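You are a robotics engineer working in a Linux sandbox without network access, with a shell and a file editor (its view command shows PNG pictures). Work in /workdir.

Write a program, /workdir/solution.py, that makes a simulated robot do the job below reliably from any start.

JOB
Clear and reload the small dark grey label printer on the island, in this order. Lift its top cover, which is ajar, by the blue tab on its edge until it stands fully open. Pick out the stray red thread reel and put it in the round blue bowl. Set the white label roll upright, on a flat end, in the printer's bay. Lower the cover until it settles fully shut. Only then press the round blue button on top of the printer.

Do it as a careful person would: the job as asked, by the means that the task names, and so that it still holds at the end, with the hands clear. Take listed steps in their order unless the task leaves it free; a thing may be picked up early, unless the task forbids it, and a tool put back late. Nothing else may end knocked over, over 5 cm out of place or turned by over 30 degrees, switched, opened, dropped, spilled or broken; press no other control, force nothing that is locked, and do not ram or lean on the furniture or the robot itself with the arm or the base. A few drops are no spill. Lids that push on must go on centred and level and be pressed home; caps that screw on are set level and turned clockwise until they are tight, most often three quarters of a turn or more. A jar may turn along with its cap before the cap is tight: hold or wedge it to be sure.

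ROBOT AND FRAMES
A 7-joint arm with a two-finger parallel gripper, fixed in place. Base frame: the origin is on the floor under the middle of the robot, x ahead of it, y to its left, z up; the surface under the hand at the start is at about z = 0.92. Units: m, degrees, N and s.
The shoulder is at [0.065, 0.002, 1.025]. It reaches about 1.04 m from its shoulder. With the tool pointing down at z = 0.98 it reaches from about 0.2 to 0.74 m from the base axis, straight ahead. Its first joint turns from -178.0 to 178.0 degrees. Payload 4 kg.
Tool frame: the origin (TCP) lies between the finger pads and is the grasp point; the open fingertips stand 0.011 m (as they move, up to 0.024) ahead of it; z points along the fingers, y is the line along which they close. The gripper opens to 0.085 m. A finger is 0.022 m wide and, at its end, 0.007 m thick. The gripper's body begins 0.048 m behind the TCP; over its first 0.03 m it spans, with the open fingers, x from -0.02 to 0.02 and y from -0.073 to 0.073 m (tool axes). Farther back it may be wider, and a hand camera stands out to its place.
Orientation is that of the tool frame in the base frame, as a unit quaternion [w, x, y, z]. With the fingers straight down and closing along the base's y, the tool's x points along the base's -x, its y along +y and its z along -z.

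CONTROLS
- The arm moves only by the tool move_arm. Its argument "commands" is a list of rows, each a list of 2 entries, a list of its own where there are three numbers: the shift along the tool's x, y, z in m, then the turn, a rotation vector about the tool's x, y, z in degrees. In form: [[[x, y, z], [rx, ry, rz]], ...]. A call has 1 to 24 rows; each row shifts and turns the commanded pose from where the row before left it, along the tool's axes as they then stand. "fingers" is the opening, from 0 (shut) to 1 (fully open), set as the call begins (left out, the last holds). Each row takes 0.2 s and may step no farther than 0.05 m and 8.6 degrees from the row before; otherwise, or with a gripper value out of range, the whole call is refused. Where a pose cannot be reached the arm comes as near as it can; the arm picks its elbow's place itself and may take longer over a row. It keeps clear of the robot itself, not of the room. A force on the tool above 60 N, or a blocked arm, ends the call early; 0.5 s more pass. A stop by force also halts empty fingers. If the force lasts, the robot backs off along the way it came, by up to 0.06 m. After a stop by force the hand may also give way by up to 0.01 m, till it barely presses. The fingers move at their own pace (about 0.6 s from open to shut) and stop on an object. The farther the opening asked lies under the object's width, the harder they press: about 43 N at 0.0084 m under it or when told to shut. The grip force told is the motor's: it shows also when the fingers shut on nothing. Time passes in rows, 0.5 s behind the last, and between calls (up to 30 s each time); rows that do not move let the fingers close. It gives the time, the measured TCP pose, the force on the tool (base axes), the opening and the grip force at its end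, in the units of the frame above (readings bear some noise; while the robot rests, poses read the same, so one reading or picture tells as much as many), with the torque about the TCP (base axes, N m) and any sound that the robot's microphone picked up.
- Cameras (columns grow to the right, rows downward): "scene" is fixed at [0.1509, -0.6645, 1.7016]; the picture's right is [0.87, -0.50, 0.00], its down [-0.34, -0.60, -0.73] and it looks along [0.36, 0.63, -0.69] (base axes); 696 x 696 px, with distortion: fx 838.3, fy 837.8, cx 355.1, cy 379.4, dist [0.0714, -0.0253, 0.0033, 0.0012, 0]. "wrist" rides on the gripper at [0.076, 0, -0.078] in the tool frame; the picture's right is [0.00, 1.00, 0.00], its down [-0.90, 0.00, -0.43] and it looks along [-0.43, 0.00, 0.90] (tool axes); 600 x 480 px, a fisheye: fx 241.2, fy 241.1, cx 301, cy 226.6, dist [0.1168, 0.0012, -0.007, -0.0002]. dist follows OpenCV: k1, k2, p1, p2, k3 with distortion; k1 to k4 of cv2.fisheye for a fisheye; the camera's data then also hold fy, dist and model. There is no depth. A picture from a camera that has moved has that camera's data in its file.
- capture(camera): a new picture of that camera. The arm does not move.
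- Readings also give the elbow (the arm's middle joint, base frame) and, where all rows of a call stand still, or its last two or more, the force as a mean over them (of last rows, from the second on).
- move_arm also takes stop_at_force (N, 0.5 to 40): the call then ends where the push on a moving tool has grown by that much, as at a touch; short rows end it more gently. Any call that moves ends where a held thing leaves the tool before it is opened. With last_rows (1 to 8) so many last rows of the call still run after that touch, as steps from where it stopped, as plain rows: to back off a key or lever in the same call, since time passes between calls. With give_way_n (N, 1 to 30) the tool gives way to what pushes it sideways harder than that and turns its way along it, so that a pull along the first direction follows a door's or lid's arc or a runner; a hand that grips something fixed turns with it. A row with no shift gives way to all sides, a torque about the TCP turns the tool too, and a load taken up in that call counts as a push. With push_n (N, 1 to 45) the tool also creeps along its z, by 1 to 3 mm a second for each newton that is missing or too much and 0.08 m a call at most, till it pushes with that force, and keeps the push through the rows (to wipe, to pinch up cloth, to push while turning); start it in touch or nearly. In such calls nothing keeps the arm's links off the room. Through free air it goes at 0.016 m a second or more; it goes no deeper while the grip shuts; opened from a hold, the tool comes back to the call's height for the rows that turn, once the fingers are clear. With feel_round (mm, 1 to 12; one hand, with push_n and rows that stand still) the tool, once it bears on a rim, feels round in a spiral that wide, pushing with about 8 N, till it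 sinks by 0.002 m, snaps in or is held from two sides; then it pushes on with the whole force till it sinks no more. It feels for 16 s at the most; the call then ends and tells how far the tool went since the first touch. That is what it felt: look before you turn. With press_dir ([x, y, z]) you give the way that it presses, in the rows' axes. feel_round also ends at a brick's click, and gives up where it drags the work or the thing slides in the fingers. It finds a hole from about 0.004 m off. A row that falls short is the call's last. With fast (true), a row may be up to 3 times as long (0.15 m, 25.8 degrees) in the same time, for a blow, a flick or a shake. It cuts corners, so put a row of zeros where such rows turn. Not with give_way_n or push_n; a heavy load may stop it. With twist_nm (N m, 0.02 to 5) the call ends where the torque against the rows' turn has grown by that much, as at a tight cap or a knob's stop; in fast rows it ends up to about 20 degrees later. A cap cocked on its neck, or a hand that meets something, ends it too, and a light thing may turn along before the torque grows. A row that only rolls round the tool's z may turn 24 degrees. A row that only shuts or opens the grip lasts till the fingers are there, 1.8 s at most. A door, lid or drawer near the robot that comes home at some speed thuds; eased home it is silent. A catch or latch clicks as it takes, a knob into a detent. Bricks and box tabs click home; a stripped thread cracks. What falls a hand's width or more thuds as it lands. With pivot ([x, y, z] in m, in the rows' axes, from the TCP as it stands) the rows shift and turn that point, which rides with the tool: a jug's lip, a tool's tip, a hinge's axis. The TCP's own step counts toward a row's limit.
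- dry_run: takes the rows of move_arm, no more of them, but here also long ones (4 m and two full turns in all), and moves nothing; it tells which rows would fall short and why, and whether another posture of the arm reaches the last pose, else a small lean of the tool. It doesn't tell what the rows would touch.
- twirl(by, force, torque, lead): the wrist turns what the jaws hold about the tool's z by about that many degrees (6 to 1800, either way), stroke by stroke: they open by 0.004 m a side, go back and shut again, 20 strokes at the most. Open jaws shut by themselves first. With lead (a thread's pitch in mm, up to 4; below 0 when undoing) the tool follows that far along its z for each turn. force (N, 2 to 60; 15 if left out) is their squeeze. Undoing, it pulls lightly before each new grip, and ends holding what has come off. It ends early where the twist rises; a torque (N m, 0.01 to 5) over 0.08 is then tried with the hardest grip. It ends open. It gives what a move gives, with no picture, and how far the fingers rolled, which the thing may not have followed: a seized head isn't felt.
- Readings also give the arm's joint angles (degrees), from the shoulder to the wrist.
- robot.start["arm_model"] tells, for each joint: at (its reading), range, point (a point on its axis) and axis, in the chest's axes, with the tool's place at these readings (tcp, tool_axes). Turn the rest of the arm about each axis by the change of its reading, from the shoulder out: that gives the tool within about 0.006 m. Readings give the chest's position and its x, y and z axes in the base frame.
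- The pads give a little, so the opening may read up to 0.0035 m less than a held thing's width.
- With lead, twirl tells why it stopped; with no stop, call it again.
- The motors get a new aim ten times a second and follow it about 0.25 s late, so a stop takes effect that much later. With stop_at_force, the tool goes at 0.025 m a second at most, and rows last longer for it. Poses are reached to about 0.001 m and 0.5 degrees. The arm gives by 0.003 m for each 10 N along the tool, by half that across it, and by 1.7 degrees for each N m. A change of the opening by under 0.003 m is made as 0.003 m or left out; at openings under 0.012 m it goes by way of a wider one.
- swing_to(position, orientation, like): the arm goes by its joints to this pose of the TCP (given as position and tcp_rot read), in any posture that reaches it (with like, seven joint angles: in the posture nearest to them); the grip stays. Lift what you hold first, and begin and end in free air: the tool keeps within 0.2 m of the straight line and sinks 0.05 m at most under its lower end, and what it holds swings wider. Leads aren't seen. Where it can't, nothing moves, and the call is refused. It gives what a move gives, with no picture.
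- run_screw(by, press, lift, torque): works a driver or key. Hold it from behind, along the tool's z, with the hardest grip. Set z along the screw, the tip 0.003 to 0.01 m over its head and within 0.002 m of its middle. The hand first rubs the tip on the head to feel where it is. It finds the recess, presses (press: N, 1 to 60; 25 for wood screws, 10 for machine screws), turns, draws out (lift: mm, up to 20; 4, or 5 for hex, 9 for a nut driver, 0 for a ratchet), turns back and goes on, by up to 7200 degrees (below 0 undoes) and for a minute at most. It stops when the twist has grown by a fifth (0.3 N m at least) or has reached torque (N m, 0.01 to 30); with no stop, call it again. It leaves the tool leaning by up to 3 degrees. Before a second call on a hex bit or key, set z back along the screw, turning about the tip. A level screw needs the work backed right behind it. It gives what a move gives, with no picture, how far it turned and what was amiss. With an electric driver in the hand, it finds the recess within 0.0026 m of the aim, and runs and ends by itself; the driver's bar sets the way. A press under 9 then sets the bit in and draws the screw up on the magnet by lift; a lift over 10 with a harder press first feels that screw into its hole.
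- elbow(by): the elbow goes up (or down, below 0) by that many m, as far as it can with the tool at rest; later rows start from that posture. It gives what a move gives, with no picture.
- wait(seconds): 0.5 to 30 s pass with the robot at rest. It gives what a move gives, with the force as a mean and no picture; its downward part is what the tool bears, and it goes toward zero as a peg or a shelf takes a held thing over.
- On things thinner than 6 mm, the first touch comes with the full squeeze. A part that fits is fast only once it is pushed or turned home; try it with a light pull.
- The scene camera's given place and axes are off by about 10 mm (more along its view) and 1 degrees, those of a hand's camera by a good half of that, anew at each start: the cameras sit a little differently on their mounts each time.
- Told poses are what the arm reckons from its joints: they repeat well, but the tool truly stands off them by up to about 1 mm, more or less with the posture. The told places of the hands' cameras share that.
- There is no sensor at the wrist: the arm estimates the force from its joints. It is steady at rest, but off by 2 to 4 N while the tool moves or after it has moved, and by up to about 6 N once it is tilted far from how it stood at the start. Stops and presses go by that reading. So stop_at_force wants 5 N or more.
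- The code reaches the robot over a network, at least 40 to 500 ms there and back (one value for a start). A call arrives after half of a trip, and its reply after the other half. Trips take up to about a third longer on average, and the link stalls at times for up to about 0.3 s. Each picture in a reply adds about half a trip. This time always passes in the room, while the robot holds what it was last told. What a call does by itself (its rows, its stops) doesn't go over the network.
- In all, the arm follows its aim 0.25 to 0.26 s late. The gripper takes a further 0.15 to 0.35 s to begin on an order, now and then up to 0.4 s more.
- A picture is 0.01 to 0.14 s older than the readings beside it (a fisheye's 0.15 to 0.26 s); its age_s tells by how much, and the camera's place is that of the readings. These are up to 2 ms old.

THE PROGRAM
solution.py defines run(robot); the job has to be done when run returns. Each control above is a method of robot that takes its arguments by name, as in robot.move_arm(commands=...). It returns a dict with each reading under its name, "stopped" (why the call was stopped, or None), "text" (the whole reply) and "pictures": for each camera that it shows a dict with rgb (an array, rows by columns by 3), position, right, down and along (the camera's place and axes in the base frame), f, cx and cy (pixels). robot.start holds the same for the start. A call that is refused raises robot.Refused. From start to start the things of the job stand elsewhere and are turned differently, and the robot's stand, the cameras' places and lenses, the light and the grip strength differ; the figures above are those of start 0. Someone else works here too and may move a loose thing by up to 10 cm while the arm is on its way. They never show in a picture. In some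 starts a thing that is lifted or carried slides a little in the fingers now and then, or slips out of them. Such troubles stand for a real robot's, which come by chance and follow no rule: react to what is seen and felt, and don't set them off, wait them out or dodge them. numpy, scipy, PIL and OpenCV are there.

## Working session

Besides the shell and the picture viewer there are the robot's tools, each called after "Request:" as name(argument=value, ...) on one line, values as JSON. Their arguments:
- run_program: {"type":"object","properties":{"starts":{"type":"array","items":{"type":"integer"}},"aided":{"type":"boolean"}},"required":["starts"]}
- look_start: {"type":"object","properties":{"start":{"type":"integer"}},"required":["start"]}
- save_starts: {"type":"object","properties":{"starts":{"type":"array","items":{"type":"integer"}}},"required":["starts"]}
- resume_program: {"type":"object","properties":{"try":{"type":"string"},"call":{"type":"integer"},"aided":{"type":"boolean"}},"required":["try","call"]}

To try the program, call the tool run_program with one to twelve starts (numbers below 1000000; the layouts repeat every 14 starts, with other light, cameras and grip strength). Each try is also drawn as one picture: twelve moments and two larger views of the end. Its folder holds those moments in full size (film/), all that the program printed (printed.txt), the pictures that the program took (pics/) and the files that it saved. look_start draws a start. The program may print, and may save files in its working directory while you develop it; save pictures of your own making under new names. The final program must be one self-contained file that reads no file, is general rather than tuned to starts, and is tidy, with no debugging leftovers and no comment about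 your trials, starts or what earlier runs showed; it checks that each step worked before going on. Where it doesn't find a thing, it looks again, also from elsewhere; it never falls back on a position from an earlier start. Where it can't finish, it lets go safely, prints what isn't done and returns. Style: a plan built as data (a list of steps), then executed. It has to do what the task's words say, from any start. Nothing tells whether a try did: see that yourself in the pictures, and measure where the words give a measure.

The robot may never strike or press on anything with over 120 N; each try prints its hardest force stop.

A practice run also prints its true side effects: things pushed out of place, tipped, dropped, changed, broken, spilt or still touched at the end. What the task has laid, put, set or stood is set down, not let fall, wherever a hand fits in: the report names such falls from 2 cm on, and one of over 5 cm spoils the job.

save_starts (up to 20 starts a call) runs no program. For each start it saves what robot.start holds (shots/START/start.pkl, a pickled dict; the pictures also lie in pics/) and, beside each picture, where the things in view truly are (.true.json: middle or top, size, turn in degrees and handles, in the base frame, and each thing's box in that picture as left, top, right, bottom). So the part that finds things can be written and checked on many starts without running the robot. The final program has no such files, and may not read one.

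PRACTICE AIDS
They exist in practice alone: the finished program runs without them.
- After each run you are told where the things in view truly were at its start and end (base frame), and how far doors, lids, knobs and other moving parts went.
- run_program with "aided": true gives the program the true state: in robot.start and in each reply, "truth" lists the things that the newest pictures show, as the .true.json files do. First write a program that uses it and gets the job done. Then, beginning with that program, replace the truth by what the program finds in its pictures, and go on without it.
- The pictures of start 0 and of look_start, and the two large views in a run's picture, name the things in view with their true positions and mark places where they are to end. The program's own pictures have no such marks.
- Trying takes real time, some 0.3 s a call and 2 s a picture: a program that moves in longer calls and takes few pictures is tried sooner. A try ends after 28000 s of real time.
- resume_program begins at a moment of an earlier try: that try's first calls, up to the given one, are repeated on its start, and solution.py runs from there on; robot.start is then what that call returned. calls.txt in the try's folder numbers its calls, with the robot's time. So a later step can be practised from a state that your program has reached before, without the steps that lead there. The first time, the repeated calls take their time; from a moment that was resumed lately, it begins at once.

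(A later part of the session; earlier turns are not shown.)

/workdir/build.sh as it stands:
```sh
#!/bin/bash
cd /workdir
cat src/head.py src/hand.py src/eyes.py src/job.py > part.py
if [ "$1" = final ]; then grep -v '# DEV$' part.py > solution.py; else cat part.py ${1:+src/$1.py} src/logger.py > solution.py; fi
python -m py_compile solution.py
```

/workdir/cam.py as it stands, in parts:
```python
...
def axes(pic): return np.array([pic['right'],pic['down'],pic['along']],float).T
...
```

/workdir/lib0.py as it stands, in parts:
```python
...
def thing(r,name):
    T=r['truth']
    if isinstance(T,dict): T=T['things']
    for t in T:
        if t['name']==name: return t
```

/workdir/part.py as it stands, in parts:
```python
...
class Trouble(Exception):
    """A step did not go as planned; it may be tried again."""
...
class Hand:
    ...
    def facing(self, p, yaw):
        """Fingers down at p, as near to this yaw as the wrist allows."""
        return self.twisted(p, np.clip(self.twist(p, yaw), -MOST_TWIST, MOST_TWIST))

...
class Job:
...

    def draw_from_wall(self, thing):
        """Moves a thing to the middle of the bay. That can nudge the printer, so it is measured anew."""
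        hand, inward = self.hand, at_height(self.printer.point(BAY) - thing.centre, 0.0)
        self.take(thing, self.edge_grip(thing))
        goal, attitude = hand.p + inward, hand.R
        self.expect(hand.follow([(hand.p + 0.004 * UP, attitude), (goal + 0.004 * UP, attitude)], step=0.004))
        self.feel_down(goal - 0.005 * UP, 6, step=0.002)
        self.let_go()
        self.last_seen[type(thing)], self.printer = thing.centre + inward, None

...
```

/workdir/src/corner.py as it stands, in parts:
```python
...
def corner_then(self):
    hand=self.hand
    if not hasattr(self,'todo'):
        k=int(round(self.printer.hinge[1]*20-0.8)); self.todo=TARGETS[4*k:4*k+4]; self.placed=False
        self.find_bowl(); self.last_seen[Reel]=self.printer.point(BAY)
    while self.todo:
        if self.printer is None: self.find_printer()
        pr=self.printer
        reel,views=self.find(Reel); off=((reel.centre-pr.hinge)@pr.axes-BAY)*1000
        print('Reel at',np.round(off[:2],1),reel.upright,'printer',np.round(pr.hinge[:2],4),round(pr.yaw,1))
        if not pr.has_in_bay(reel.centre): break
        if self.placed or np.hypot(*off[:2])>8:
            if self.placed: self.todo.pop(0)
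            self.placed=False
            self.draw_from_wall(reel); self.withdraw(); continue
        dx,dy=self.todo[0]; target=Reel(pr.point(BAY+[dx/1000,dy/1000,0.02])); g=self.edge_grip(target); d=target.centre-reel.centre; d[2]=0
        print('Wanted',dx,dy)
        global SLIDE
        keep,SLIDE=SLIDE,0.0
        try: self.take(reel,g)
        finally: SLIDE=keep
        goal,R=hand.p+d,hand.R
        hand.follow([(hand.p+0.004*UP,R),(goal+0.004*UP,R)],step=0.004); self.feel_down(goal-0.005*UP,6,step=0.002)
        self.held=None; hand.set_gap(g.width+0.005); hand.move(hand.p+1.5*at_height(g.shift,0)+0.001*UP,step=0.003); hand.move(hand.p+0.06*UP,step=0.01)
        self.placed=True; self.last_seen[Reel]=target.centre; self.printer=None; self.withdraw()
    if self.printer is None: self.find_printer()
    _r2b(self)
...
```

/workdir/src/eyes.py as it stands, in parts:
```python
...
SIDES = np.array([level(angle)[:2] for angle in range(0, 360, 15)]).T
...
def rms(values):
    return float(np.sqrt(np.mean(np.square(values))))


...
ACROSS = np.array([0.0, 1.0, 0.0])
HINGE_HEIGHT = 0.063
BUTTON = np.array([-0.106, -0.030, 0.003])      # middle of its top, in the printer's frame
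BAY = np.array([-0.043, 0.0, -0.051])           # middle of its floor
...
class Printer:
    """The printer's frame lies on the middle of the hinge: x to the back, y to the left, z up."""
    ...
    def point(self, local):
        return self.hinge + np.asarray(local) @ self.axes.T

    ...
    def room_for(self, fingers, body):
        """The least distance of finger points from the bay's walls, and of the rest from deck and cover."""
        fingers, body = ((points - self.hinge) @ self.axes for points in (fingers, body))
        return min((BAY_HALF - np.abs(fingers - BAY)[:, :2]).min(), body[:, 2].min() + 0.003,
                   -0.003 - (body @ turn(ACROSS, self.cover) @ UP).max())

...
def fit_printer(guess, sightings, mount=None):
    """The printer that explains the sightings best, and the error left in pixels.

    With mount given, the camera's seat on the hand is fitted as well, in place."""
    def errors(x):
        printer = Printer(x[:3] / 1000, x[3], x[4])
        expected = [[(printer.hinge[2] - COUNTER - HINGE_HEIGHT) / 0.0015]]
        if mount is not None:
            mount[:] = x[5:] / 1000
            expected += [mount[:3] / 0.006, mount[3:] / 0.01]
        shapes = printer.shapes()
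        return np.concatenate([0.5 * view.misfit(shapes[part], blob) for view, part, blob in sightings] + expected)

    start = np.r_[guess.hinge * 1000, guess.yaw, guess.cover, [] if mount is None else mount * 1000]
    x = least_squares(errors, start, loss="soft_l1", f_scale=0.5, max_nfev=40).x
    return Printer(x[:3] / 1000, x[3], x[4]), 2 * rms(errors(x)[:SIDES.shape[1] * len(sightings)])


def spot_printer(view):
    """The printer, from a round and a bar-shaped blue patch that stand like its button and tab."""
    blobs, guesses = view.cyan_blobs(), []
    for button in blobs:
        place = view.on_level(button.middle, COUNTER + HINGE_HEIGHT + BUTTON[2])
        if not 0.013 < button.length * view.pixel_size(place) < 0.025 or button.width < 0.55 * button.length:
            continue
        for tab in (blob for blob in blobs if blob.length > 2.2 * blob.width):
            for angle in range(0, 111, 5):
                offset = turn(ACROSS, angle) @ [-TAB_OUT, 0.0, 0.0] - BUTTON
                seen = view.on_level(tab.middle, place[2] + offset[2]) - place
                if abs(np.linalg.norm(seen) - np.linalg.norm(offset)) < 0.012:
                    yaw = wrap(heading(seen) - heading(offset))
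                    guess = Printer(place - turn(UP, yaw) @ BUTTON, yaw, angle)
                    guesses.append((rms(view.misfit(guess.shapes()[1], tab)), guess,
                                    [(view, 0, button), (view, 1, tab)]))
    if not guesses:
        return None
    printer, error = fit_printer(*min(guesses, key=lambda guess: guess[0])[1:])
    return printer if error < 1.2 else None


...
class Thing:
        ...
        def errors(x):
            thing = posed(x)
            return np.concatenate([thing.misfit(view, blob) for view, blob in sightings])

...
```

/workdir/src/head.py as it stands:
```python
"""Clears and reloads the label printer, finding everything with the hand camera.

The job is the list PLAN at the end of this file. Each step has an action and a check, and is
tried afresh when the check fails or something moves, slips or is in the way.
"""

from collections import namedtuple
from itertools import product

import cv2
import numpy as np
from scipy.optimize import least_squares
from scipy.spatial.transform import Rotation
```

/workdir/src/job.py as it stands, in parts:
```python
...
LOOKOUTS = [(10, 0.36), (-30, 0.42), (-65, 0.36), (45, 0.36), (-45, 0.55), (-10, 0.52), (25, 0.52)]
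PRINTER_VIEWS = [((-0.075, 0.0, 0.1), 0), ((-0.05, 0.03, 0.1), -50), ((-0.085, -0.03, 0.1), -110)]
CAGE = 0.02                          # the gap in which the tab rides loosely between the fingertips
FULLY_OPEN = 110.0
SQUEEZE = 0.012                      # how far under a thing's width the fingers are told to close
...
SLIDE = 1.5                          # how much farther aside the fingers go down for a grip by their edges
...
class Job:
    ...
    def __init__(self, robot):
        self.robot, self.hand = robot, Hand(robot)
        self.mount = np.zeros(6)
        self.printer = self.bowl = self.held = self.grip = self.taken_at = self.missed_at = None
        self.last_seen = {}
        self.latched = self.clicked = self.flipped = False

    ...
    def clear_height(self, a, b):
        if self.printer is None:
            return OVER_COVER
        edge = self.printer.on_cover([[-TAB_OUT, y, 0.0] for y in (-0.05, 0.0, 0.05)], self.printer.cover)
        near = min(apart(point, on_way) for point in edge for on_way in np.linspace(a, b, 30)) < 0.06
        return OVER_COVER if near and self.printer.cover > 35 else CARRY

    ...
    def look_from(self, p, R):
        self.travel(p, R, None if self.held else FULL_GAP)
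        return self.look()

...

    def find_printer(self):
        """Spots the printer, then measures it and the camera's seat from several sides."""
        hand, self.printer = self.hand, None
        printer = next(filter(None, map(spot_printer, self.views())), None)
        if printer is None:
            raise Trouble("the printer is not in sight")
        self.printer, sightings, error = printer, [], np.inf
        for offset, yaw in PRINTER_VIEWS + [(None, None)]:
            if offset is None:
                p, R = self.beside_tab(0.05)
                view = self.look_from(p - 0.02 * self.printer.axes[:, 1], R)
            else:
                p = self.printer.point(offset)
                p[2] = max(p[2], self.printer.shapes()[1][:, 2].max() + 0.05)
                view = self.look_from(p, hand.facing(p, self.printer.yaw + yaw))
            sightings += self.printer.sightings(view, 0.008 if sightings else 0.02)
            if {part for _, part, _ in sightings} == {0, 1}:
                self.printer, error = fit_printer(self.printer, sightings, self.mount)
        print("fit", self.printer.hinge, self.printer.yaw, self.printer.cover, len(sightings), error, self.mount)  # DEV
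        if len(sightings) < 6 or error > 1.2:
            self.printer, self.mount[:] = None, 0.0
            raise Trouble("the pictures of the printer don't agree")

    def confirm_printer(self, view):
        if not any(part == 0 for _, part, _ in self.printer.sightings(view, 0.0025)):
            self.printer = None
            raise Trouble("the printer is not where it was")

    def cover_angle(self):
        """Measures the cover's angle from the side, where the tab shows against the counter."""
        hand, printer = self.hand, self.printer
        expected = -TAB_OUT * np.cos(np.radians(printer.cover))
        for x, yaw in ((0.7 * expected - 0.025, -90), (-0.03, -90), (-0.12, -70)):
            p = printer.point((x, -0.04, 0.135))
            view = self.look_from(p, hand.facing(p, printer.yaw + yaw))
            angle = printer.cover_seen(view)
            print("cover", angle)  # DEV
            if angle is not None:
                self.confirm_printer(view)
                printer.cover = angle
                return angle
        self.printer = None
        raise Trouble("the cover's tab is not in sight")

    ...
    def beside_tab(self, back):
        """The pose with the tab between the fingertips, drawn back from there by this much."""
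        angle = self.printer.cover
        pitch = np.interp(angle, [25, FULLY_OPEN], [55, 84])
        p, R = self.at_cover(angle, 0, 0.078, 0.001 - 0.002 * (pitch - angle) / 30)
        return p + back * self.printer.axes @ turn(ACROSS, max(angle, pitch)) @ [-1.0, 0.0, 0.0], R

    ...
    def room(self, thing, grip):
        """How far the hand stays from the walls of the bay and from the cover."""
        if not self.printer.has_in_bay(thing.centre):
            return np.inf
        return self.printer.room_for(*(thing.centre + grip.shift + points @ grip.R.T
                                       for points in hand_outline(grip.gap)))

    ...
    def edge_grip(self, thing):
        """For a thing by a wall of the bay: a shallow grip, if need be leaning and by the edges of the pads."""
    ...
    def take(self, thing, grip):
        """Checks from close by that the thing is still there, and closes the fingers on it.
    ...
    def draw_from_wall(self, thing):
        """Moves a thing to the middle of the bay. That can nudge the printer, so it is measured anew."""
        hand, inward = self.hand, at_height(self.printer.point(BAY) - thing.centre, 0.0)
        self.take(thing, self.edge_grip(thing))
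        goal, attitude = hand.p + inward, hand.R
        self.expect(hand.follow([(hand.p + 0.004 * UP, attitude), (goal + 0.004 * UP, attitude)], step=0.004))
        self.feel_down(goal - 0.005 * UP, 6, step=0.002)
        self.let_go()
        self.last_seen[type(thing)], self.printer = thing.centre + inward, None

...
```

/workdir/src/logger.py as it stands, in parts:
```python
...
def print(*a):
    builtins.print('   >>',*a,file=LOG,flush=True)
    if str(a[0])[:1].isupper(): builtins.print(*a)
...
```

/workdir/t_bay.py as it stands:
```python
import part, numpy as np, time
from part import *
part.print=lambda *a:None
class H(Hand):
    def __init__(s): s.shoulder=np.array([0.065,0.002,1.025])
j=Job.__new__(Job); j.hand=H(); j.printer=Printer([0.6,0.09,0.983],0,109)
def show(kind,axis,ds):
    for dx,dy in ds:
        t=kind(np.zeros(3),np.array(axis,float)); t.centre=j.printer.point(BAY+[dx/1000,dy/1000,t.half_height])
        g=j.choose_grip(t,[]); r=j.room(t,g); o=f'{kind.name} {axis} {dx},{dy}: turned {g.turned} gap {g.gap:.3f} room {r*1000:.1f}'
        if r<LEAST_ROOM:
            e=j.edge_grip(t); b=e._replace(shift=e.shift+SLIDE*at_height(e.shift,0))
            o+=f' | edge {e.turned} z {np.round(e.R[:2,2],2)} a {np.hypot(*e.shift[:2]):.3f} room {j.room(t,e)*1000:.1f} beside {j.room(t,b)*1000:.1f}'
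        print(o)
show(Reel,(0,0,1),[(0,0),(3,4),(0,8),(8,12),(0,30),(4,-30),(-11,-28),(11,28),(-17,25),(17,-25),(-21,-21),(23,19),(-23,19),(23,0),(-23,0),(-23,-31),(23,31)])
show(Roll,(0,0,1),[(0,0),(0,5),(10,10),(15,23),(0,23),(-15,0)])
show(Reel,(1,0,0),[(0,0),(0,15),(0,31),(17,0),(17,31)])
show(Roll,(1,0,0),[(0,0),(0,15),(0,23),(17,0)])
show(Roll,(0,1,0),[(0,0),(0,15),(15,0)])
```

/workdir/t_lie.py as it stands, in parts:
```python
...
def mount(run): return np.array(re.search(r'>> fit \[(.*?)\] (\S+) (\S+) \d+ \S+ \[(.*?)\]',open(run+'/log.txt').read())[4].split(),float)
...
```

View /workdir/my/s.png

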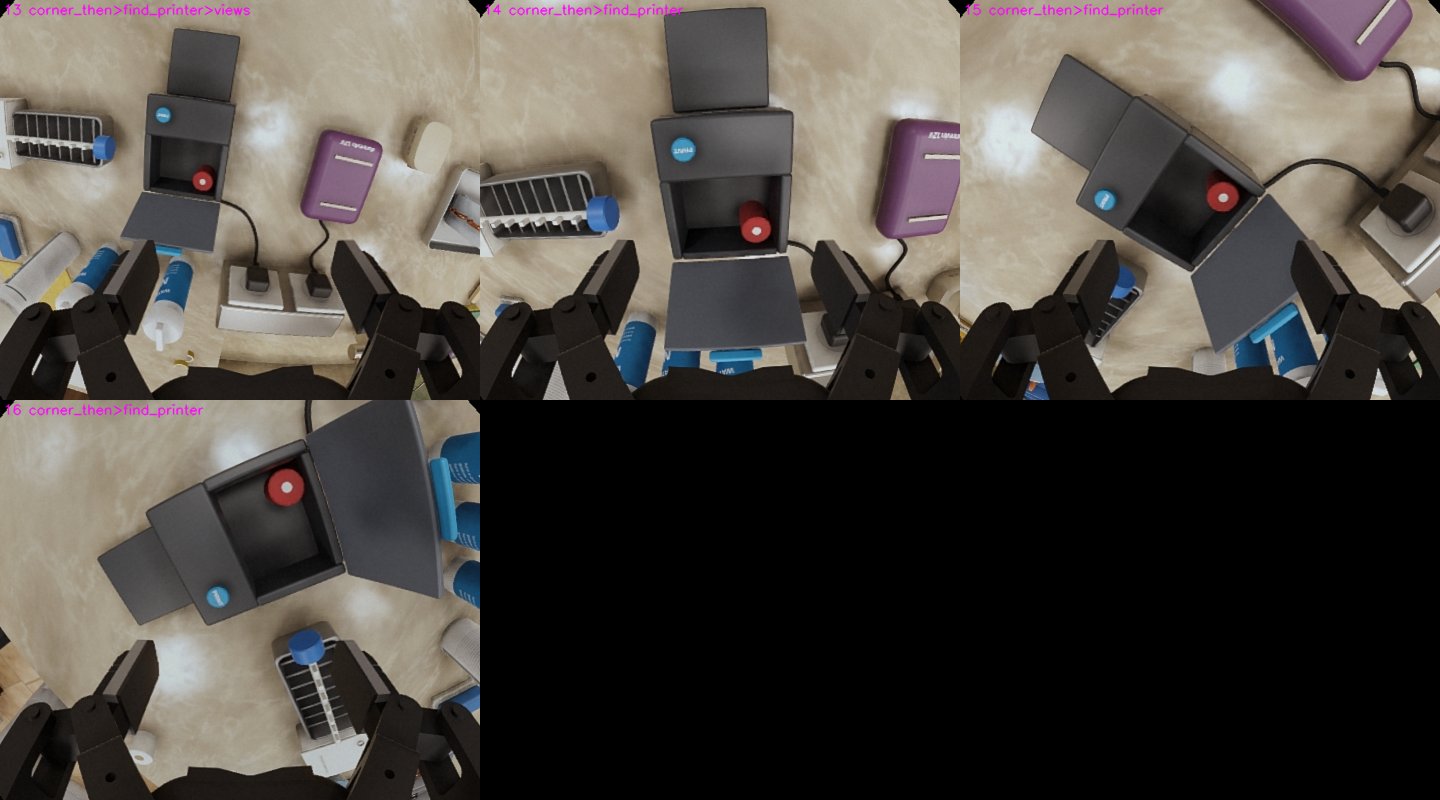

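```bash
cd /workdir && python - <<'E'
p='src/job.py'; s=open(p).read()
a=s.index("    def find_printer"); b=s.index("    def cover_angle")
s=s[:a]+'''    def printer_views(self):
        """Pictures of the printer from where its tab doesn't show against blue things behind it."""
        for offset, yaw in FRONT_VIEWS if self.printer.cover < HALF_OPEN else SIDE_VIEWS:
            p = self.printer.point(offset)
            yield self.look_from(p, self.hand.facing(p, self.printer.yaw + yaw))

    def refit_printer(self, sightings, view):
        """Adds what the view shows to the sightings and to the fit, provided that it all agrees."""
        more, before = sightings + self.printer.sightings(view, 0.02), self.mount.copy()
        if {part for _, part, _ in more} == {0, 1}:
            printer, error = fit_printer(self.printer, more, None if self.calibrated else self.mount)
            print("refit", printer.hinge, round(printer.yaw, 2), round(printer.cover, 2), len(more), round(error, 2))  # DEV
            if error < MOST_MISFIT:
                self.printer, sightings[:] = printer, more
            else:
                self.mount[:] = before

    def find_printer(self):
        """Spots the printer and measures it from several sides, the first time with the camera's seat."""
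        views = chain(self.printer_views() if self.printer else (), self.views())
        spotted, sightings = next(filter(None, map(spot_printer, views)), None), []
        if spotted is None:
            raise Trouble("the printer is not in sight")
        self.printer = spotted
        for view in self.printer_views():
            self.refit_printer(sightings, view)
        if len(sightings) >= 4 and self.printer.cover < HALF_OPEN:
            p, R = self.beside_tab(0.05)
            self.refit_printer(sightings, self.look_from(p - 0.02 * self.printer.axes[:, 1], R))
        print("fit", self.printer.hinge, self.printer.yaw, self.printer.cover, len(sightings), 0, self.mount)  # DEV
        if len(sightings) < 6:
            self.printer = None
            self.mount *= self.calibrated
            raise Trouble("the pictures of the printer don't agree")
        self.printer_known = self.calibrated = True

    def confirm_printer(self, view):
        if not any(part == 0 for _, part, _ in self.printer.sightings(view, 0.0025)):
            self.printer_known = False
            raise Trouble("the printer is not where it was")

'''+s[b:]
s=s.replace('''        self.printer = None
        raise Trouble("the cover's tab''','''        self.printer_known = False
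        raise Trouble("the cover's tab''')
s=s.replace("self.last_seen[type(thing)], self.printer = thing.centre + inward, None","self.last_seen[type(thing)] = thing.centre + inward")
s=s.replace("        self.take(thing, self.edge_grip(thing))\n","        self.printer_known = False\n        self.take(thing, self.edge_grip(thing))\n")
s=s.replace("if self.printer is None:\n                    self.find_printer()","if not self.printer_known:\n                    self.find_printer()")
s=s.replace("self.latched = self.clicked = self.flipped = False","self.printer_known = self.calibrated = self.latched = self.clicked = self.flipped = False")
s=s.replace("PRINTER_VIEWS = [","FRONT_VIEWS = [")
s=s.replace("CAGE = 0.02 ","SIDE_VIEWS = [((-0.005, -0.04, 0.135), -90), ((0.025, -0.07, 0.135), -70), ((-0.03, -0.02, 0.135), -110),\n              ((0.005, -0.08, 0.135), -90)]\nCAGE = 0.02 ")
s=s.replace("FULLY_OPEN = 110.0","HALF_OPEN, FULLY_OPEN = 45.0, 110.0")
open(p,'w').write(s)
p='src/eyes.py'; s=open(p).read()
s=s.replace("return printer if error < 1.2 else None","return printer if error < MOST_MISFIT else None")
s=s.replace("HINGE_HEIGHT = 0.063\n","MOST_MISFIT = 1.2                               # pixels\nHINGE_HEIGHT = 0.063\n")
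s=s.replace("-0.003 - (body @ turn","-0.006 - (body @ turn")
s=s.replace("""    return Printer(x[:3] / 1000, x[3], x[4]), 2 * rms(errors(x)[:SIDES.shape[1] * len(sightings)])""",
"""    error = 2 * rms(errors(x)[:SIDES.shape[1] * len(sightings)])
    return Printer(x[:3] / 1000, x[3], x[4]), error if -5 < x[4] < 116 else np.inf""")
open(p,'w').write(s)
p='src/head.py'; s=open(p).read(); s=s.replace("import product","import chain, product"); open(p,'w').write(s)
p='src/corner.py'; s=open(p).read()
s=s.replace("if self.printer is None: self.find_printer()","if not self.printer_known: self.find_printer()").replace("self.printer=None;","self.printer_known=False;")
s=s.replace("        global SLIDE\n","        if self.room(reel,g)<-0.004: print('Harness room',self.room(reel,g))\n        global SLIDE\n")
open(p,'w').write(s)
E
./build.sh corner; python t_bay.py | head -17 | cut -d'|' -f2 | tr '\n' ';'
```

```text
reel (0, 0, 1) 0,0: turned 0 gap 0.048 room 7.0;reel (0, 0, 1) 3,4: turned 0 gap 0.040 room 7.0; edge 20 z [0.21 0.  ] a 0.004 room 6.4 beside 8.4; edge 325 z [0.21 0.  ] a 0.004 room 5.5 beside 8.1; edge 75 z [0.21 0.  ] a 0.004 room 1.1 beside 2.6; edge 85 z [0.21 0.  ] a 0.004 room 3.3 beside 3.4; edge 310 z [0.21 0.  ] a 0.008 room -2.5 beside 5.4; edge 120 z [0.21 0.  ] a 0.008 room -0.8 beside 2.5; edge 40 z [0. 0.] a 0.008 room -3.5 beside 0.2; edge 45 z [ 0.38 -0.29] a 0.008 room 0.6 beside 3.6; edge 325 z [0. 0.] a 0.008 room -1.2 beside 5.3; edge 150 z [0.45 0.2 ] a 0.008 room 0.6 beside 6.1; edge 30 z [0. 0.] a 0.008 room -0.9 beside 5.2;reel (0, 0, 1) 23,0: turned 0 gap 0.048 room 3.2; edge 0 z [0. 0.] a 0.008 room 11.0 beside 13.5; edge 315 z [0. 0.] a 0.008 room -7.6 beside 0.9; edge 135 z [0.29 0.29] a 0.008 room -5.5 beside 2.5;
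```

Request:
run_program(starts=[62,63,64])

```text
start 62: the program ran to its end; ended at 850 s after 563 calls; force stops 0; side effects: none; picture: runs/016_start62/film.png
truly, at the start (base frame, m): printer lid middle [0.562, 0.14, 1.001], turned to 25.0 degrees (shut 0.0, open 110.0); red thread reel middle [0.557, 0.14, 0.952], turned 0.0 degrees; dessert coupe middle [0.499, -0.326, 0.948], turned 90.0 degrees; label roll middle [0.25, -0.097, 0.94], turned 75.0 degrees; printer roll bay top [0.557, 0.14, 0.932], turned -90.0 degrees; print button middle [0.494, 0.11, 0.984], slid to -0.0 (shut 0.0, open 0.003); label printer middle [0.49, 0.14, 0.95], turned -90.0 degrees; ejector knob middle [0.55, -0.006, 0.978], turned to 0.0 degrees (shut 0.0, open 360.0); battery charger middle [0.55, 0.37, 0.94], turned -90.0 degrees; label printer cord middle [0.661, 0.235, 0.928]; label printer plug middle [0.728, 0.27, 0.99], turned -90.0 degrees; new water filter middle [0.77, 0.14, 1.005], turned 0.0 degrees; ice maker module middle [0.55, -0.12, 0.945], turned 90.0 degrees; new water filter middle [0.77, 0.07, 1.005], turned 0.0 degrees; right module screw middle [0.58, -0.172, 0.977], turned to -0.0 degrees (shut 0.0, open 1080.0)
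truly, at the end (base frame, m): printer lid middle [0.54, 0.145, 0.983], turned to -0.0 degrees (shut 0.0, open 110.0); red thread reel middle [0.499, -0.327, 0.946], turned -64.0 degrees; dessert coupe middle [0.499, -0.326, 0.948], turned 90.0 degrees; print button middle [0.477, 0.113, 0.984], slid to -0.0 (shut 0.0, open 0.003); label printer middle [0.472, 0.143, 0.95], turned -89.0 degrees; ejector knob middle [0.55, -0.006, 0.978], turned to 0.0 degrees (shut 0.0, open 360.0); label printer cord middle [0.653, 0.235, 0.93]; label printer plug middle [0.728, 0.27, 0.99], turned -90.0 degrees; new water filter middle [0.77, 0.14, 1.005], turned 0.0 degrees; battery charger middle [0.55, 0.37, 0.94], turned -90.0 degrees; new water filter middle [0.77, 0.07, 1.005], turned 0.0 degrees; new water filter middle [0.77, 0.0, 1.005], turned 0.0 degrees; ice maker module middle [0.55, -0.12, 0.945], turned 90.0 degrees; battery charger plug middle [0.728, 0.375, 0.99], turned -90.0 degrees; steel polish cap middle [0.77, -0.1, 1.142], turned -90.0 degrees; battery charger cord middle [0.677, 0.379, 0.93]
truly, parts that move: printer lid turns from 0 (shut) to 110 (open) degrees: 25 at the start, -0 to 110 on the way, -0 at the end; print button slides from 0 (shut) to 3 (open) mm: -0 at the start, -0 to 2.1 on the way, -0 at the end; ejector knob turns from 0 (shut) to 360 (open) degrees: 0 at the start, 0 to 0 on the way, 0 at the end; right module screw turns from 0 (shut) to 1080 (open) degrees: -0 at the start, -0 to -0 on the way, -0 at the end; module cover turns from 0 (shut) to 120 (open) degrees: -0 at the start, -0 to -0 on the way, -0 at the end; left module screw turns from 0 (shut) to 1080 (open) degrees: -0 at the start, -0 to -0 on the way, -0 at the end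; top island storage drawer slides from 0 (shut) to 455 (open) mm: 0 at the start, 0 to 0 on the way, 0 at the end
Reel at [-0.9  0.4] True printer [0.5995 0.1393] -0.5
Wanted 21 29
Reel at [19.6 25.9] True printer [0.6018 0.1408] 0.1
Reel at [ 5.3 -1.2] True printer [0.5938 0.141 ] 0.5
Wanted -6 29
Trying to put the reel in the bowl: the reel doesn't show where it was.
Reel at [-5.7 27.6] True printer [0.5938 0.141 ] 0.5
Reel at [-0.3 -0.3] True printer [0.5936 0.1411] 0.5
Wanted -6 29
Reel at [-5.7 28.2] True printer [0.5913 0.1417] 0.9
Reel at [-0.3 -1.6] True printer [0.5884 0.1447] 1.4
Wanted 6 -29
Reel at [  7.3 -27.7] True printer [0.5862 0.145 ] 1.4
Reel at [ 1.2 -0.4] True printer [0.5818 0.1442] 1.1
Wanted -21 19
Reel at [-21.   17.4] True printer [0.5816 0.1444] 1.1

start 63: the program ran to its end; ended at 920 s after 504 calls; force stops 0; side effects: none; picture: runs/016_start63/film.png
truly, at the start (base frame, m): printer lid middle [0.562, 0.09, 1.001], turned to 25.0 degrees (shut 0.0, open 110.0); red thread reel middle [0.557, 0.09, 0.952], turned 0.0 degrees; dessert coupe middle [0.399, -0.334, 0.948], turned -1.0 degrees; label roll middle [0.236, -0.125, 0.94], turned 152.0 degrees; printer roll bay top [0.557, 0.09, 0.932], turned -90.0 degrees; print button middle [0.494, 0.06, 0.984], slid to -0.0 (shut 0.0, open 0.003); label printer middle [0.49, 0.09, 0.95], turned -90.0 degrees; ejector knob middle [0.55, -0.056, 0.978], turned to 0.0 degrees (shut 0.0, open 360.0); battery charger middle [0.55, 0.32, 0.94], turned -90.0 degrees; spare battery middle [0.465, 0.45, 0.941], turned 0.0 degrees; label printer cord middle [0.661, 0.185, 0.928]; label printer plug middle [0.728, 0.22, 0.99], turned -90.0 degrees; top island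 storage drawer middle [0.391, 0.138, 0.735], slid to 0.0 (shut 0.0, open 0.455)
truly, at the end (base frame, m): printer lid middle [0.545, 0.094, 0.983], turned to -0.0 degrees (shut 0.0, open 110.0); red thread reel middle [0.4, -0.332, 0.946], turned -56.0 degrees; dessert coupe middle [0.399, -0.334, 0.948], turned -1.0 degrees; print button middle [0.481, 0.064, 0.984], slid to -0.0 (shut 0.0, open 0.003); label printer middle [0.477, 0.094, 0.95], turned -90.0 degrees; ejector knob middle [0.55, -0.056, 0.978], turned to 0.0 degrees (shut 0.0, open 360.0); label printer cord middle [0.655, 0.185, 0.929]; label printer plug middle [0.728, 0.22, 0.99], turned -90.0 degrees; new water filter middle [0.77, 0.09, 1.005], turned 0.0 degrees; battery charger middle [0.55, 0.32, 0.94], turned -90.0 degrees; new water filter middle [0.77, 0.02, 1.005], turned 0.0 degrees; new water filter middle [0.77, -0.05, 1.005], turned 0.0 degrees; battery charger plug middle [0.728, 0.325, 0.99], turned -90.0 degrees; ice maker module middle [0.55, -0.17, 0.945], turned 90.0 degrees; battery charger cord middle [0.677, 0.329, 0.93]; steel polish cap middle [0.77, -0.15, 1.142], turned -90.0 degrees
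truly, parts that move: printer lid turns from 0 (shut) to 110 (open) degrees: 25 at the start, -0 to 110 on the way, -0 at the end; print button slides from 0 (shut) to 3 (open) mm: -0 at the start, -0 to 2.2 on the way, -0 at the end; ejector knob turns from 0 (shut) to 360 (open) degrees: 0 at the start, 0 to 0 on the way, 0 at the end; top island storage drawer slides from 0 (shut) to 455 (open) mm: 0 at the start, 0 to 0 on the way, 0 at the end; right module screw turns from 0 (shut) to 1080 (open) degrees: -0 at the start, -0 to -0 on the way, -0 at the end; module cover turns from 0 (shut) to 120 (open) degrees: -0 at the start, -0 to -0 on the way, -0 at the end; left module screw turns from 0 (shut) to 1080 (open) degrees: -0 at the start, -0 to -0 on the way, -0 at the end
Reel at [-0.1  0.1] True printer [0.6006 0.0898] -0.3
Wanted 22 19
Reel at [21.9 17.7] True printer [0.5993 0.0891] -0.3
Reel at [ 4.  -1.6] True printer [0.5928 0.0916] 0.3
Wanted -22 -19
Harness room -0.005826429999328152
Reel at [-20.4 -19.1] True printer [0.5904 0.0907] -0.2
Reel at [ 2.4 -0.2] True printer [0.5879 0.0911] 0.3
Wanted 0 29
Reel at [-0.2 29.3] True printer [0.5881 0.0913] 0.3
Reel at [ 0.5 -0.8] True printer [0.5867 0.0923] 0.5
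Wanted -21 -29
Harness room -0.008146545706521444
Reel at [-16.2 -27.3] True printer [0.5841 0.0919] -0.2

start 64: the program ran to its end; ended at 828 s after 556 calls; force stops 0; side effects: none; picture: runs/016_start64/film.png
truly, at the start (base frame, m): printer lid middle [0.612, 0.04, 1.001], turned to 25.0 degrees (shut 0.0, open 110.0); red thread reel middle [0.607, 0.04, 0.952], turned 0.0 degrees; dessert coupe middle [0.6, -0.42, 0.948], turned 0.0 degrees; label roll middle [0.494, -0.305, 0.94], turned -163.0 degrees; printer roll bay top [0.607, 0.04, 0.932], turned -90.0 degrees; print button middle [0.544, 0.01, 0.984], slid to -0.0 (shut 0.0, open 0.003); label printer middle [0.54, 0.04, 0.95], turned -90.0 degrees; ejector knob middle [0.6, -0.106, 0.978], turned to 0.0 degrees (shut 0.0, open 360.0); ice maker module middle [0.6, -0.22, 0.945], turned 90.0 degrees; right module screw middle [0.63, -0.272, 0.977], turned to -0.0 degrees (shut 0.0, open 1080.0); module cover middle [0.604, -0.305, 0.972], turned to -0.0 degrees (shut 0.0, open 120.0); left module screw middle [0.63, -0.338, 0.977], turned to -0.0 degrees (shut 0.0, open 1080.0); battery charger middle [0.6, 0.27, 0.94], turned -90.0 degrees
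truly, at the end (base frame, m): printer lid middle [0.65, 0.046, 1.022], turned to 110.0 degrees (shut 0.0, open 110.0); red thread reel middle [0.591, 0.044, 0.952], turned -2.0 degrees; dessert coupe middle [0.6, -0.42, 0.948], turned 0.0 degrees; label roll middle [0.494, -0.305, 0.94], turned -163.0 degrees; printer roll bay top [0.593, 0.045, 0.932], turned -89.0 degrees; print button middle [0.53, 0.014, 0.984], slid to -0.0 (shut 0.0, open 0.003); label printer middle [0.526, 0.044, 0.95], turned -89.0 degrees; ejector knob middle [0.6, -0.106, 0.978], turned to 0.0 degrees (shut 0.0, open 360.0); label printer cord middle [0.705, 0.136, 0.929]; label printer plug middle [0.778, 0.17, 0.99], turned -90.0 degrees; new water filter middle [0.82, 0.04, 1.005], turned 0.0 degrees; new water filter middle [0.82, -0.03, 1.005], turned 0.0 degrees; battery charger middle [0.6, 0.27, 0.94], turned -90.0 degrees; new water filter middle [0.82, -0.1, 1.005], turned 0.0 degrees; steel polish cap middle [0.82, -0.2, 1.142], turned -90.0 degrees; battery charger plug middle [0.778, 0.275, 0.99], turned -90.0 degrees
truly, parts that move: printer lid turns from 0 (shut) to 110 (open) degrees: 25 at the start, 25 to 110 on the way, 110 at the end; print button slides from 0 (shut) to 3 (open) mm: -0 at the start, -0 to -0 on the way, -0 at the end; ejector knob turns from 0 (shut) to 360 (open) degrees: 0 at the start, 0 to 0 on the way, 0 at the end; right module screw turns from 0 (shut) to 1080 (open) degrees: -0 at the start, -0 to -0 on the way, -0 at the end; module cover turns from 0 (shut) to 120 (open) degrees: -0 at the start, -0 to -0 on the way, -0 at the end; left module screw turns from 0 (shut) to 1080 (open) degrees: -0 at the start, -0 to -0 on the way, -0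 at the end
Reel at [-0.7 -0.2] True printer [0.6496 0.0401] -0.3
Wanted -11 -27
Reel at [ -8.2 -25.9] True printer [0.645  0.0394] -0.1
Reel at [-0.5  0.3] True printer [0.6436 0.0382] -0.4
Wanted 17 -24
Reel at [ 18.2 -23.1] True printer [0.6419 0.0389] -0.3
Trying to put the reel in the bowl: the reel slipped out of the fingers.
Reel at [ 13.4 -27.7] True printer [0.642  0.0391] -0.3
Trying to put the reel in the bowl: the fingers didn't get hold of the reel.
Reel at [ 13.2 -29.6] True printer [0.6424 0.039 ] -0.3
Trying to put the reel in the bowl: the reel doesn't show where it was.
Reel at [ 13.3 -29.6] True printer [0.6422 0.039 ] -0.3
Reel at [ 0.2 -0.9] True printer [0.6386 0.0393] -0.1
Wanted -17 24
Reel at [-17.7  24.1] True printer [0.637 0.04 ] 0.3
Reel at [-0.8 -0.5] True printer [0.6336 0.0457] 1.0
Wanted 11 27
Trying to put the reel in the bowl: the fingers met something on the way down to the reel.
Reel at [-1.1 -0.3] True printer [0.6336 0.0457] 1.0
Wanted 11 27
Trying to put the reel in the bowl: the fingers met something on the way down to the reel.
Reel at [-0.9 -0.5] True printer [0.6336 0.0457] 1.0
Wanted 11 27
Trying to put the reel in the bowl: the fingers met something on the way down to the reel.
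Reel at [-1.1 -0.3] True printer [0.6336 0.0457] 1.0
Wanted 11 27
Trying to put the reel in the bowl: the fingers met something on the way down to the reel.
Reel at [-1.  -0.2] True printer [0.6336 0.0457] 1.0
Wanted 11 27
Trying to put the reel in the bowl: the fingers met something on the way down to the reel.
Reel at [-1.1 -0.2] True printer [0.6336 0.0457] 1.0
Wanted 11 27
Trying to put the reel in the bowl: the fingers met something on the way down to the reel.
Reel at [-0.8 -0.5] True printer [0.6336 0.0457] 1.0
Wanted 11 27
Trying to put the reel in the bowl: the fingers met something on the way down to the reel.
Reel at [-0.7 -0.5] True printer [0.6336 0.0457] 1.0
Wanted 11 27
Trying to put the reel in the bowl: the fingers met something on the way down to the reel.
Reel at [-0.8 -0.3] True printer [0.6336 0.0457] 1.0
Wanted 11 27
Trying to put the reel in the bowl: the fingers met something on the way down to the reel.
Not done: put the reel in the bowl; stand the roll in the bay; lower the cover until it is shut; press the button.
```

```bash
cd /workdir && for s in 62 63 64; do echo == $s; grep -v costs runs/016_start$s/log.txt | sed -E 's/ q \[[^]]*\]//; s/corner_then>//' | grep -E 'Reel at|edge grip|draw_from_wall>take>(set_gap|move|feel)|draw_from_wall [0-9]|Trying' | awk '/Reel at/{r=$0} /edge grip/{e=$0} /draw_from_wall>take>feel/{if(r!=""){print r; print e; r=""}} /draw_from_wall/{print}' | sed -E 's/draw_from_wall/d/; s/ t [0-9.]+//' | cut -c1-130; done
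```

```text
== 62
   >> Reel at [19.6 25.9] True printer [0.6018 0.1408] 0.1
   >> edge grip 135 [ 0.3809  0.2884 -0.8785] [-0.0056 -0.0057  0.007 ] -0.0010075143987744312
#97 d>take>feel_down>move 11 s=8.00 [0.5551, 0.1464, 0.9777] F [-0.9, 0.1, 0.6] gap 0.0348 0.0 
#98 d>take>move 6 s=8.00 [0.5634, 0.1544, 0.9771] F [-0.7, -1.1, 1.0] gap 0.0348 0.0 
#99 d>take>set_gap 3 f=0.19 [0.5642, 0.1542, 0.9773] F [0.6, -0.2, 0.6] gap 0.0275 36.8 
#100 d 11 [0.5456, 0.1282, 0.9817] F [3.4, 0.7, 1.9] gap 0.0275 36.9 
   >> Reel at [-5.7 27.6] True printer [0.5938 0.141 ] 0.5
   >> edge grip 55 [ 0.2079  0.0018 -0.9781] [ 0.0046 -0.0065  0.007 ] 0.00017824306508280874
#154 d>take>feel_down>move 11 s=8.00 [0.5519, 0.1517, 0.9856] F [0.5, 0.5, 1.3] gap 0.0352 0.0 
#155 d>take>move 7 s=8.00 [0.5449, 0.1617, 0.9875] F [0.9, 0.8, 0.1] gap 0.0352 0.1 
#156 d>take>set_gap 3 f=0.19 [0.545, 0.1615, 0.9876] F [0.8, 0.8, 0.0] gap 0.0285 37.0 
#157 d 10 [0.5506, 0.1339, 0.9921] F [1.4, 1.4, -0.1] gap 0.0285 36.9 
   >> Reel at [-5.7 28.2] True printer [0.5913 0.1417] 0.9
   >> edge grip 60 [ 0.2079  0.0033 -0.9781] [ 0.0041 -0.0069  0.007 ] -0.00016701813727936637
#244 d>take>feel_down>move 10 s=8.00 [0.5487, 0.1518, 0.9794] F [0.0, 1.1, 0.1] gap 0.0352 0.1 
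#245 d>take>move 7 s=8.00 [0.542, 0.1619, 0.9804] F [3.4, -0.3, 1.7] gap 0.0348 0.1 
#246 d>take>set_gap 3 f=0.19 [0.5408, 0.1631, 0.9798] F [0.9, 1.3, 1.6] gap 0.0295 36.7 
#247 d 10 [0.5477, 0.1342, 0.9834] F [0.5, 1.9, -0.9] gap 0.0295 36.7 
   >> Reel at [  7.3 -27.7] True printer [0.5862 0.145 ] 1.4
   >> edge grip 65 [ 0.2079  0.005  -0.9781] [-0.0018  0.0036  0.007 ] 0.0005652851321840194
#334 d>take>feel_down>move 10 s=8.00 [0.5416, 0.1248, 0.9788] F [0.7, 1.4, 2.0] gap 0.0352 0.0 
#335 d>take>move 3 s=8.00 [0.5444, 0.1198, 0.9798] F [0.3, 3.7, 1.1] gap 0.0352 0.0 
#336 d>take>set_gap 3 f=0.19 [0.5445, 0.1198, 0.9803] F [1.1, 1.3, 3.4] gap 0.0295 36.9 
#337 d 10 [0.5368, 0.1474, 0.9837] F [1.3, 0.1, -1.1] gap 0.0295 36.2 
   >> Reel at [-21.   17.4] True printer [0.5816 0.1444] 1.1
   >> edge grip 30 [ 0.  0. -1.] [ 0.007  -0.0039  0.007 ] 0.0008134001198244825
#424 d>take>feel_down>move 11 s=8.00 [0.5351, 0.1514, 0.9801] F [1.5, 1.3, 0.4] gap 0.0355 0.1 
#425 d>take>move 7 s=8.00 [0.5252, 0.1559, 0.9801] F [5.2, 0.2, 0.1] gap 0.0355 0.1 
#426 d>take>set_gap 3 f=0.19 [0.5239, 0.1563, 0.9806] F [3.3, 0.6, 1.8] gap 0.028 37.1 
#427 d 9 [0.5452, 0.1397, 0.9843] F [-0.6, 2.1, -0.3] gap 0.028 36.8 
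== 63
   >> Reel at [21.9 17.7] True printer [0.5993 0.0891] -0.3
   >> edge grip 150 [ 0.4469  0.2008 -0.8717] [-0.007 -0.004  0.007] 0.001664249792340533
#94 d>take>feel_down>move 10 s=8.00 [0.5508, 0.0914, 0.9775] F [0.2, -0.2, 1.3] gap 0.0357 0.1 
#95 d>take>move 7 s=8.00 [0.5608, 0.0981, 0.9776] F [-0.2, -0.8, -0.7] gap 0.0357 0.0 
#96 d>take>set_gap 3 f=0.19 [0.5607, 0.0981, 0.9776] F [-0.1, -1.0, -0.1] gap 0.0281 29.8 
#97 d 10 [0.5394, 0.0806, 0.9829] F [3.6, 1.2, 1.0] gap 0.0281 30.0 
   >> Reel at [-20.4 -19.1] True printer [0.5904 0.0907] -0.2
   >> edge grip 325 [ 0.  0. -1.] [0.0066 0.0046 0.007 ] -0.0006617068217544056
#187 d>take>feel_down>move 10 s=8.00 [0.5446, 0.0834, 0.9808] F [-0.3, -0.4, 0.9] gap 0.0348 0.1 
#188 d>take>move 7 s=8.00 [0.5342, 0.0765, 0.9811] F [3.0, 0.2, 0.7] gap 0.0348 0.0 
#189 d>take>set_gap 3 f=0.19 [0.5325, 0.0762, 0.9812] F [0.0, -1.0, -0.2] gap 0.0281 29.5 
#190 d 9 [0.5535, 0.0958, 0.9848] F [-1.3, -1.0, -0.5] gap 0.0281 29.3 
   >> Reel at [-0.2 29.3] True printer [0.5881 0.0913] 0.3
   >> edge grip 70 [ 0.2079  0.0011 -0.9781] [ 0.0014 -0.0038  0.007 ] 0.0007583011493275602
#278 d>take>feel_down>move 10 s=8.00 [0.5435, 0.1103, 0.9786] F [0.6, 0.0, 1.5] gap 0.0348 0.1 
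#279 d>take>move 4 s=8.00 [0.5416, 0.1164, 0.981] F [2.5, -2.3, -0.9] gap 0.0345 0.1 
#280 d>take>set_gap 3 f=0.19 [0.5412, 0.1167, 0.9811] F [0.6, -1.5, -0.6] gap 0.0296 29.5 
#281 d 10 [0.5414, 0.0868, 0.985] F [-0.2, 1.4, -0.4] gap 0.0296 29.8 
   >> Reel at [-16.2 -27.3] True printer [0.5841 0.0919] -0.2
   >> edge grip 310 [ 0.  0. -1.] [0.0052 0.0061 0.007 ] -0.0026991406744239707
#371 d>take>feel_down>move 10 s=8.00 [0.5382, 0.0806, 0.9804] F [-0.4, 1.6, 0.8] gap 0.0348 0.0 
#372 d>take>move 7 s=8.00 [0.5314, 0.0717, 0.9813] F [3.4, 3.6, 0.1] gap 0.0345 0.1 
#373 d>take>set_gap 3 f=0.19 [0.5299, 0.0713, 0.9816] F [-0.6, 1.2, 0.0] gap 0.0273 29.3 
#374 d 10 [0.5461, 0.098, 0.9842] F [-1.5, -0.5, 0.7] gap 0.0273 28.8 
== 64
   >> Reel at [ -8.2 -25.9] True printer [0.645  0.0394] -0.1
   >> edge grip 130 [ 0.2079 -0.0005 -0.9781] [0.0052 0.0061 0.007 ] -0.0003526363412981459
#91 d>take>feel_down>move 11 s=8.00 [0.6025, 0.0293, 0.9865] F [0.5, -1.1, 0.4] gap 0.0351 0.1 
#92 d>take>move 7 s=8.00 [0.5945, 0.0193, 0.9872] F [2.3, 1.3, 1.5] gap 0.0348 0.1 
#93 d>take>set_gap 3 f=0.19 [0.594, 0.0192, 0.987] F [0.8, 0.1, 1.2] gap 0.0285 21.9 
#94 d 9 [0.6025, 0.0452, 0.991] F [-0.4, -1.0, 1.4] gap 0.0285 22.3 
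   >> Reel at [ 18.2 -23.1] True printer [0.6419 0.0389] -0.3
   >> edge grip 40 [ 0.3101 -0.2632 -0.9135] [-0.0061  0.0052  0.007 ] 0.00032927001708989156
#182 d>take>feel_down>move 10 s=8.00 [0.5943, 0.0348, 0.9895] F [0.8, 0.4, 0.7] gap 0.0351 0.1 
#183 d>take>move 6 s=8.00 [0.6027, 0.027, 0.989] F [-0.3, 1.0, 0.1] gap 0.0351 0.1 
#184 d>take>set_gap 3 f=0.19 [0.6026, 0.0272, 0.9893] F [-0.4, 0.8, 0.5] gap 0.0264 19.5 
#185 d 10 [0.6001, 0.0315, 0.9937] F [-0.3, 1.4, 1.7] gap 0.0165 0.1 stopped in row 4: the held thing left the tool; the commande
   >> Reel at [ 13.4 -27.7] True printer [0.642  0.0391] -0.3
   >> edge grip 55 [ 0.2079 -0.0011 -0.9781] [-0.0046  0.0066  0.007 ] 1.2073726261330187e-05
#225 d>take>feel_down>move 10 s=8.00 [0.5963, 0.0277, 0.9904] F [1.4, -0.3, 1.3] gap 0.0357 0.1 
#226 d>take>move 6 s=8.00 [0.6026, 0.019, 0.9911] F [0.8, -0.4, 0.6] gap 0.0357 0.1 
#227 d>take>set_gap 3 f=0.19 [0.6026, 0.0193, 0.9938] F [-0.8, -0.8, 5.3] gap 0.0168 2.8 
   >> Reel at [ 13.3 -29.6] True printer [0.6422 0.039 ] -0.3
   >> edge grip 55 [ 0.2314 -0.3345 -0.9135] [-0.0046  0.0066  0.007 ] -0.00032713201392289837
#305 d>take>feel_down>move 11 s=8.00 [0.5956, 0.0338, 0.9883] F [1.8, 0.1, 0.9] gap 0.0351 0.0 
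#306 d>take>move 6 s=8.00 [0.6029, 0.0239, 0.9891] F [0.6, 0.2, -0.1] gap 0.0351 0.0 
#307 d>take>set_gap 3 f=0.19 [0.6027, 0.0235, 0.9893] F [1.5, 0.0, 0.0] gap 0.0267 19.5 
#308 d 11 [0.5898, 0.0528, 0.9928] F [1.5, -0.7, -0.5] gap 0.0267 19.8 
   >> Reel at [-17.7  24.1] True printer [0.637 0.04 ] 0.3
   >> edge grip 45 [ 0.  0. -1.] [ 0.0057 -0.0056  0.007 ] -0.002233002474416164
#395 d>take>feel_down>move 11 s=8.00 [0.591, 0.0496, 0.9872] F [0.5, -0.2, 1.5] gap 0.0351 0.1 
#396 d>take>move 7 s=8.00 [0.5828, 0.0577, 0.9889] F [3.8, -1.6, 0.2] gap 0.0348 0.1 
#397 d>take>set_gap 3 f=0.19 [0.5825, 0.0579, 0.9889] F [1.7, -1.4, 0.6] gap 0.0267 21.8 
#398 d 10 [0.5996, 0.0339, 0.992] F [0.1, 0.2, 0.3] gap 0.0267 21.9 
```

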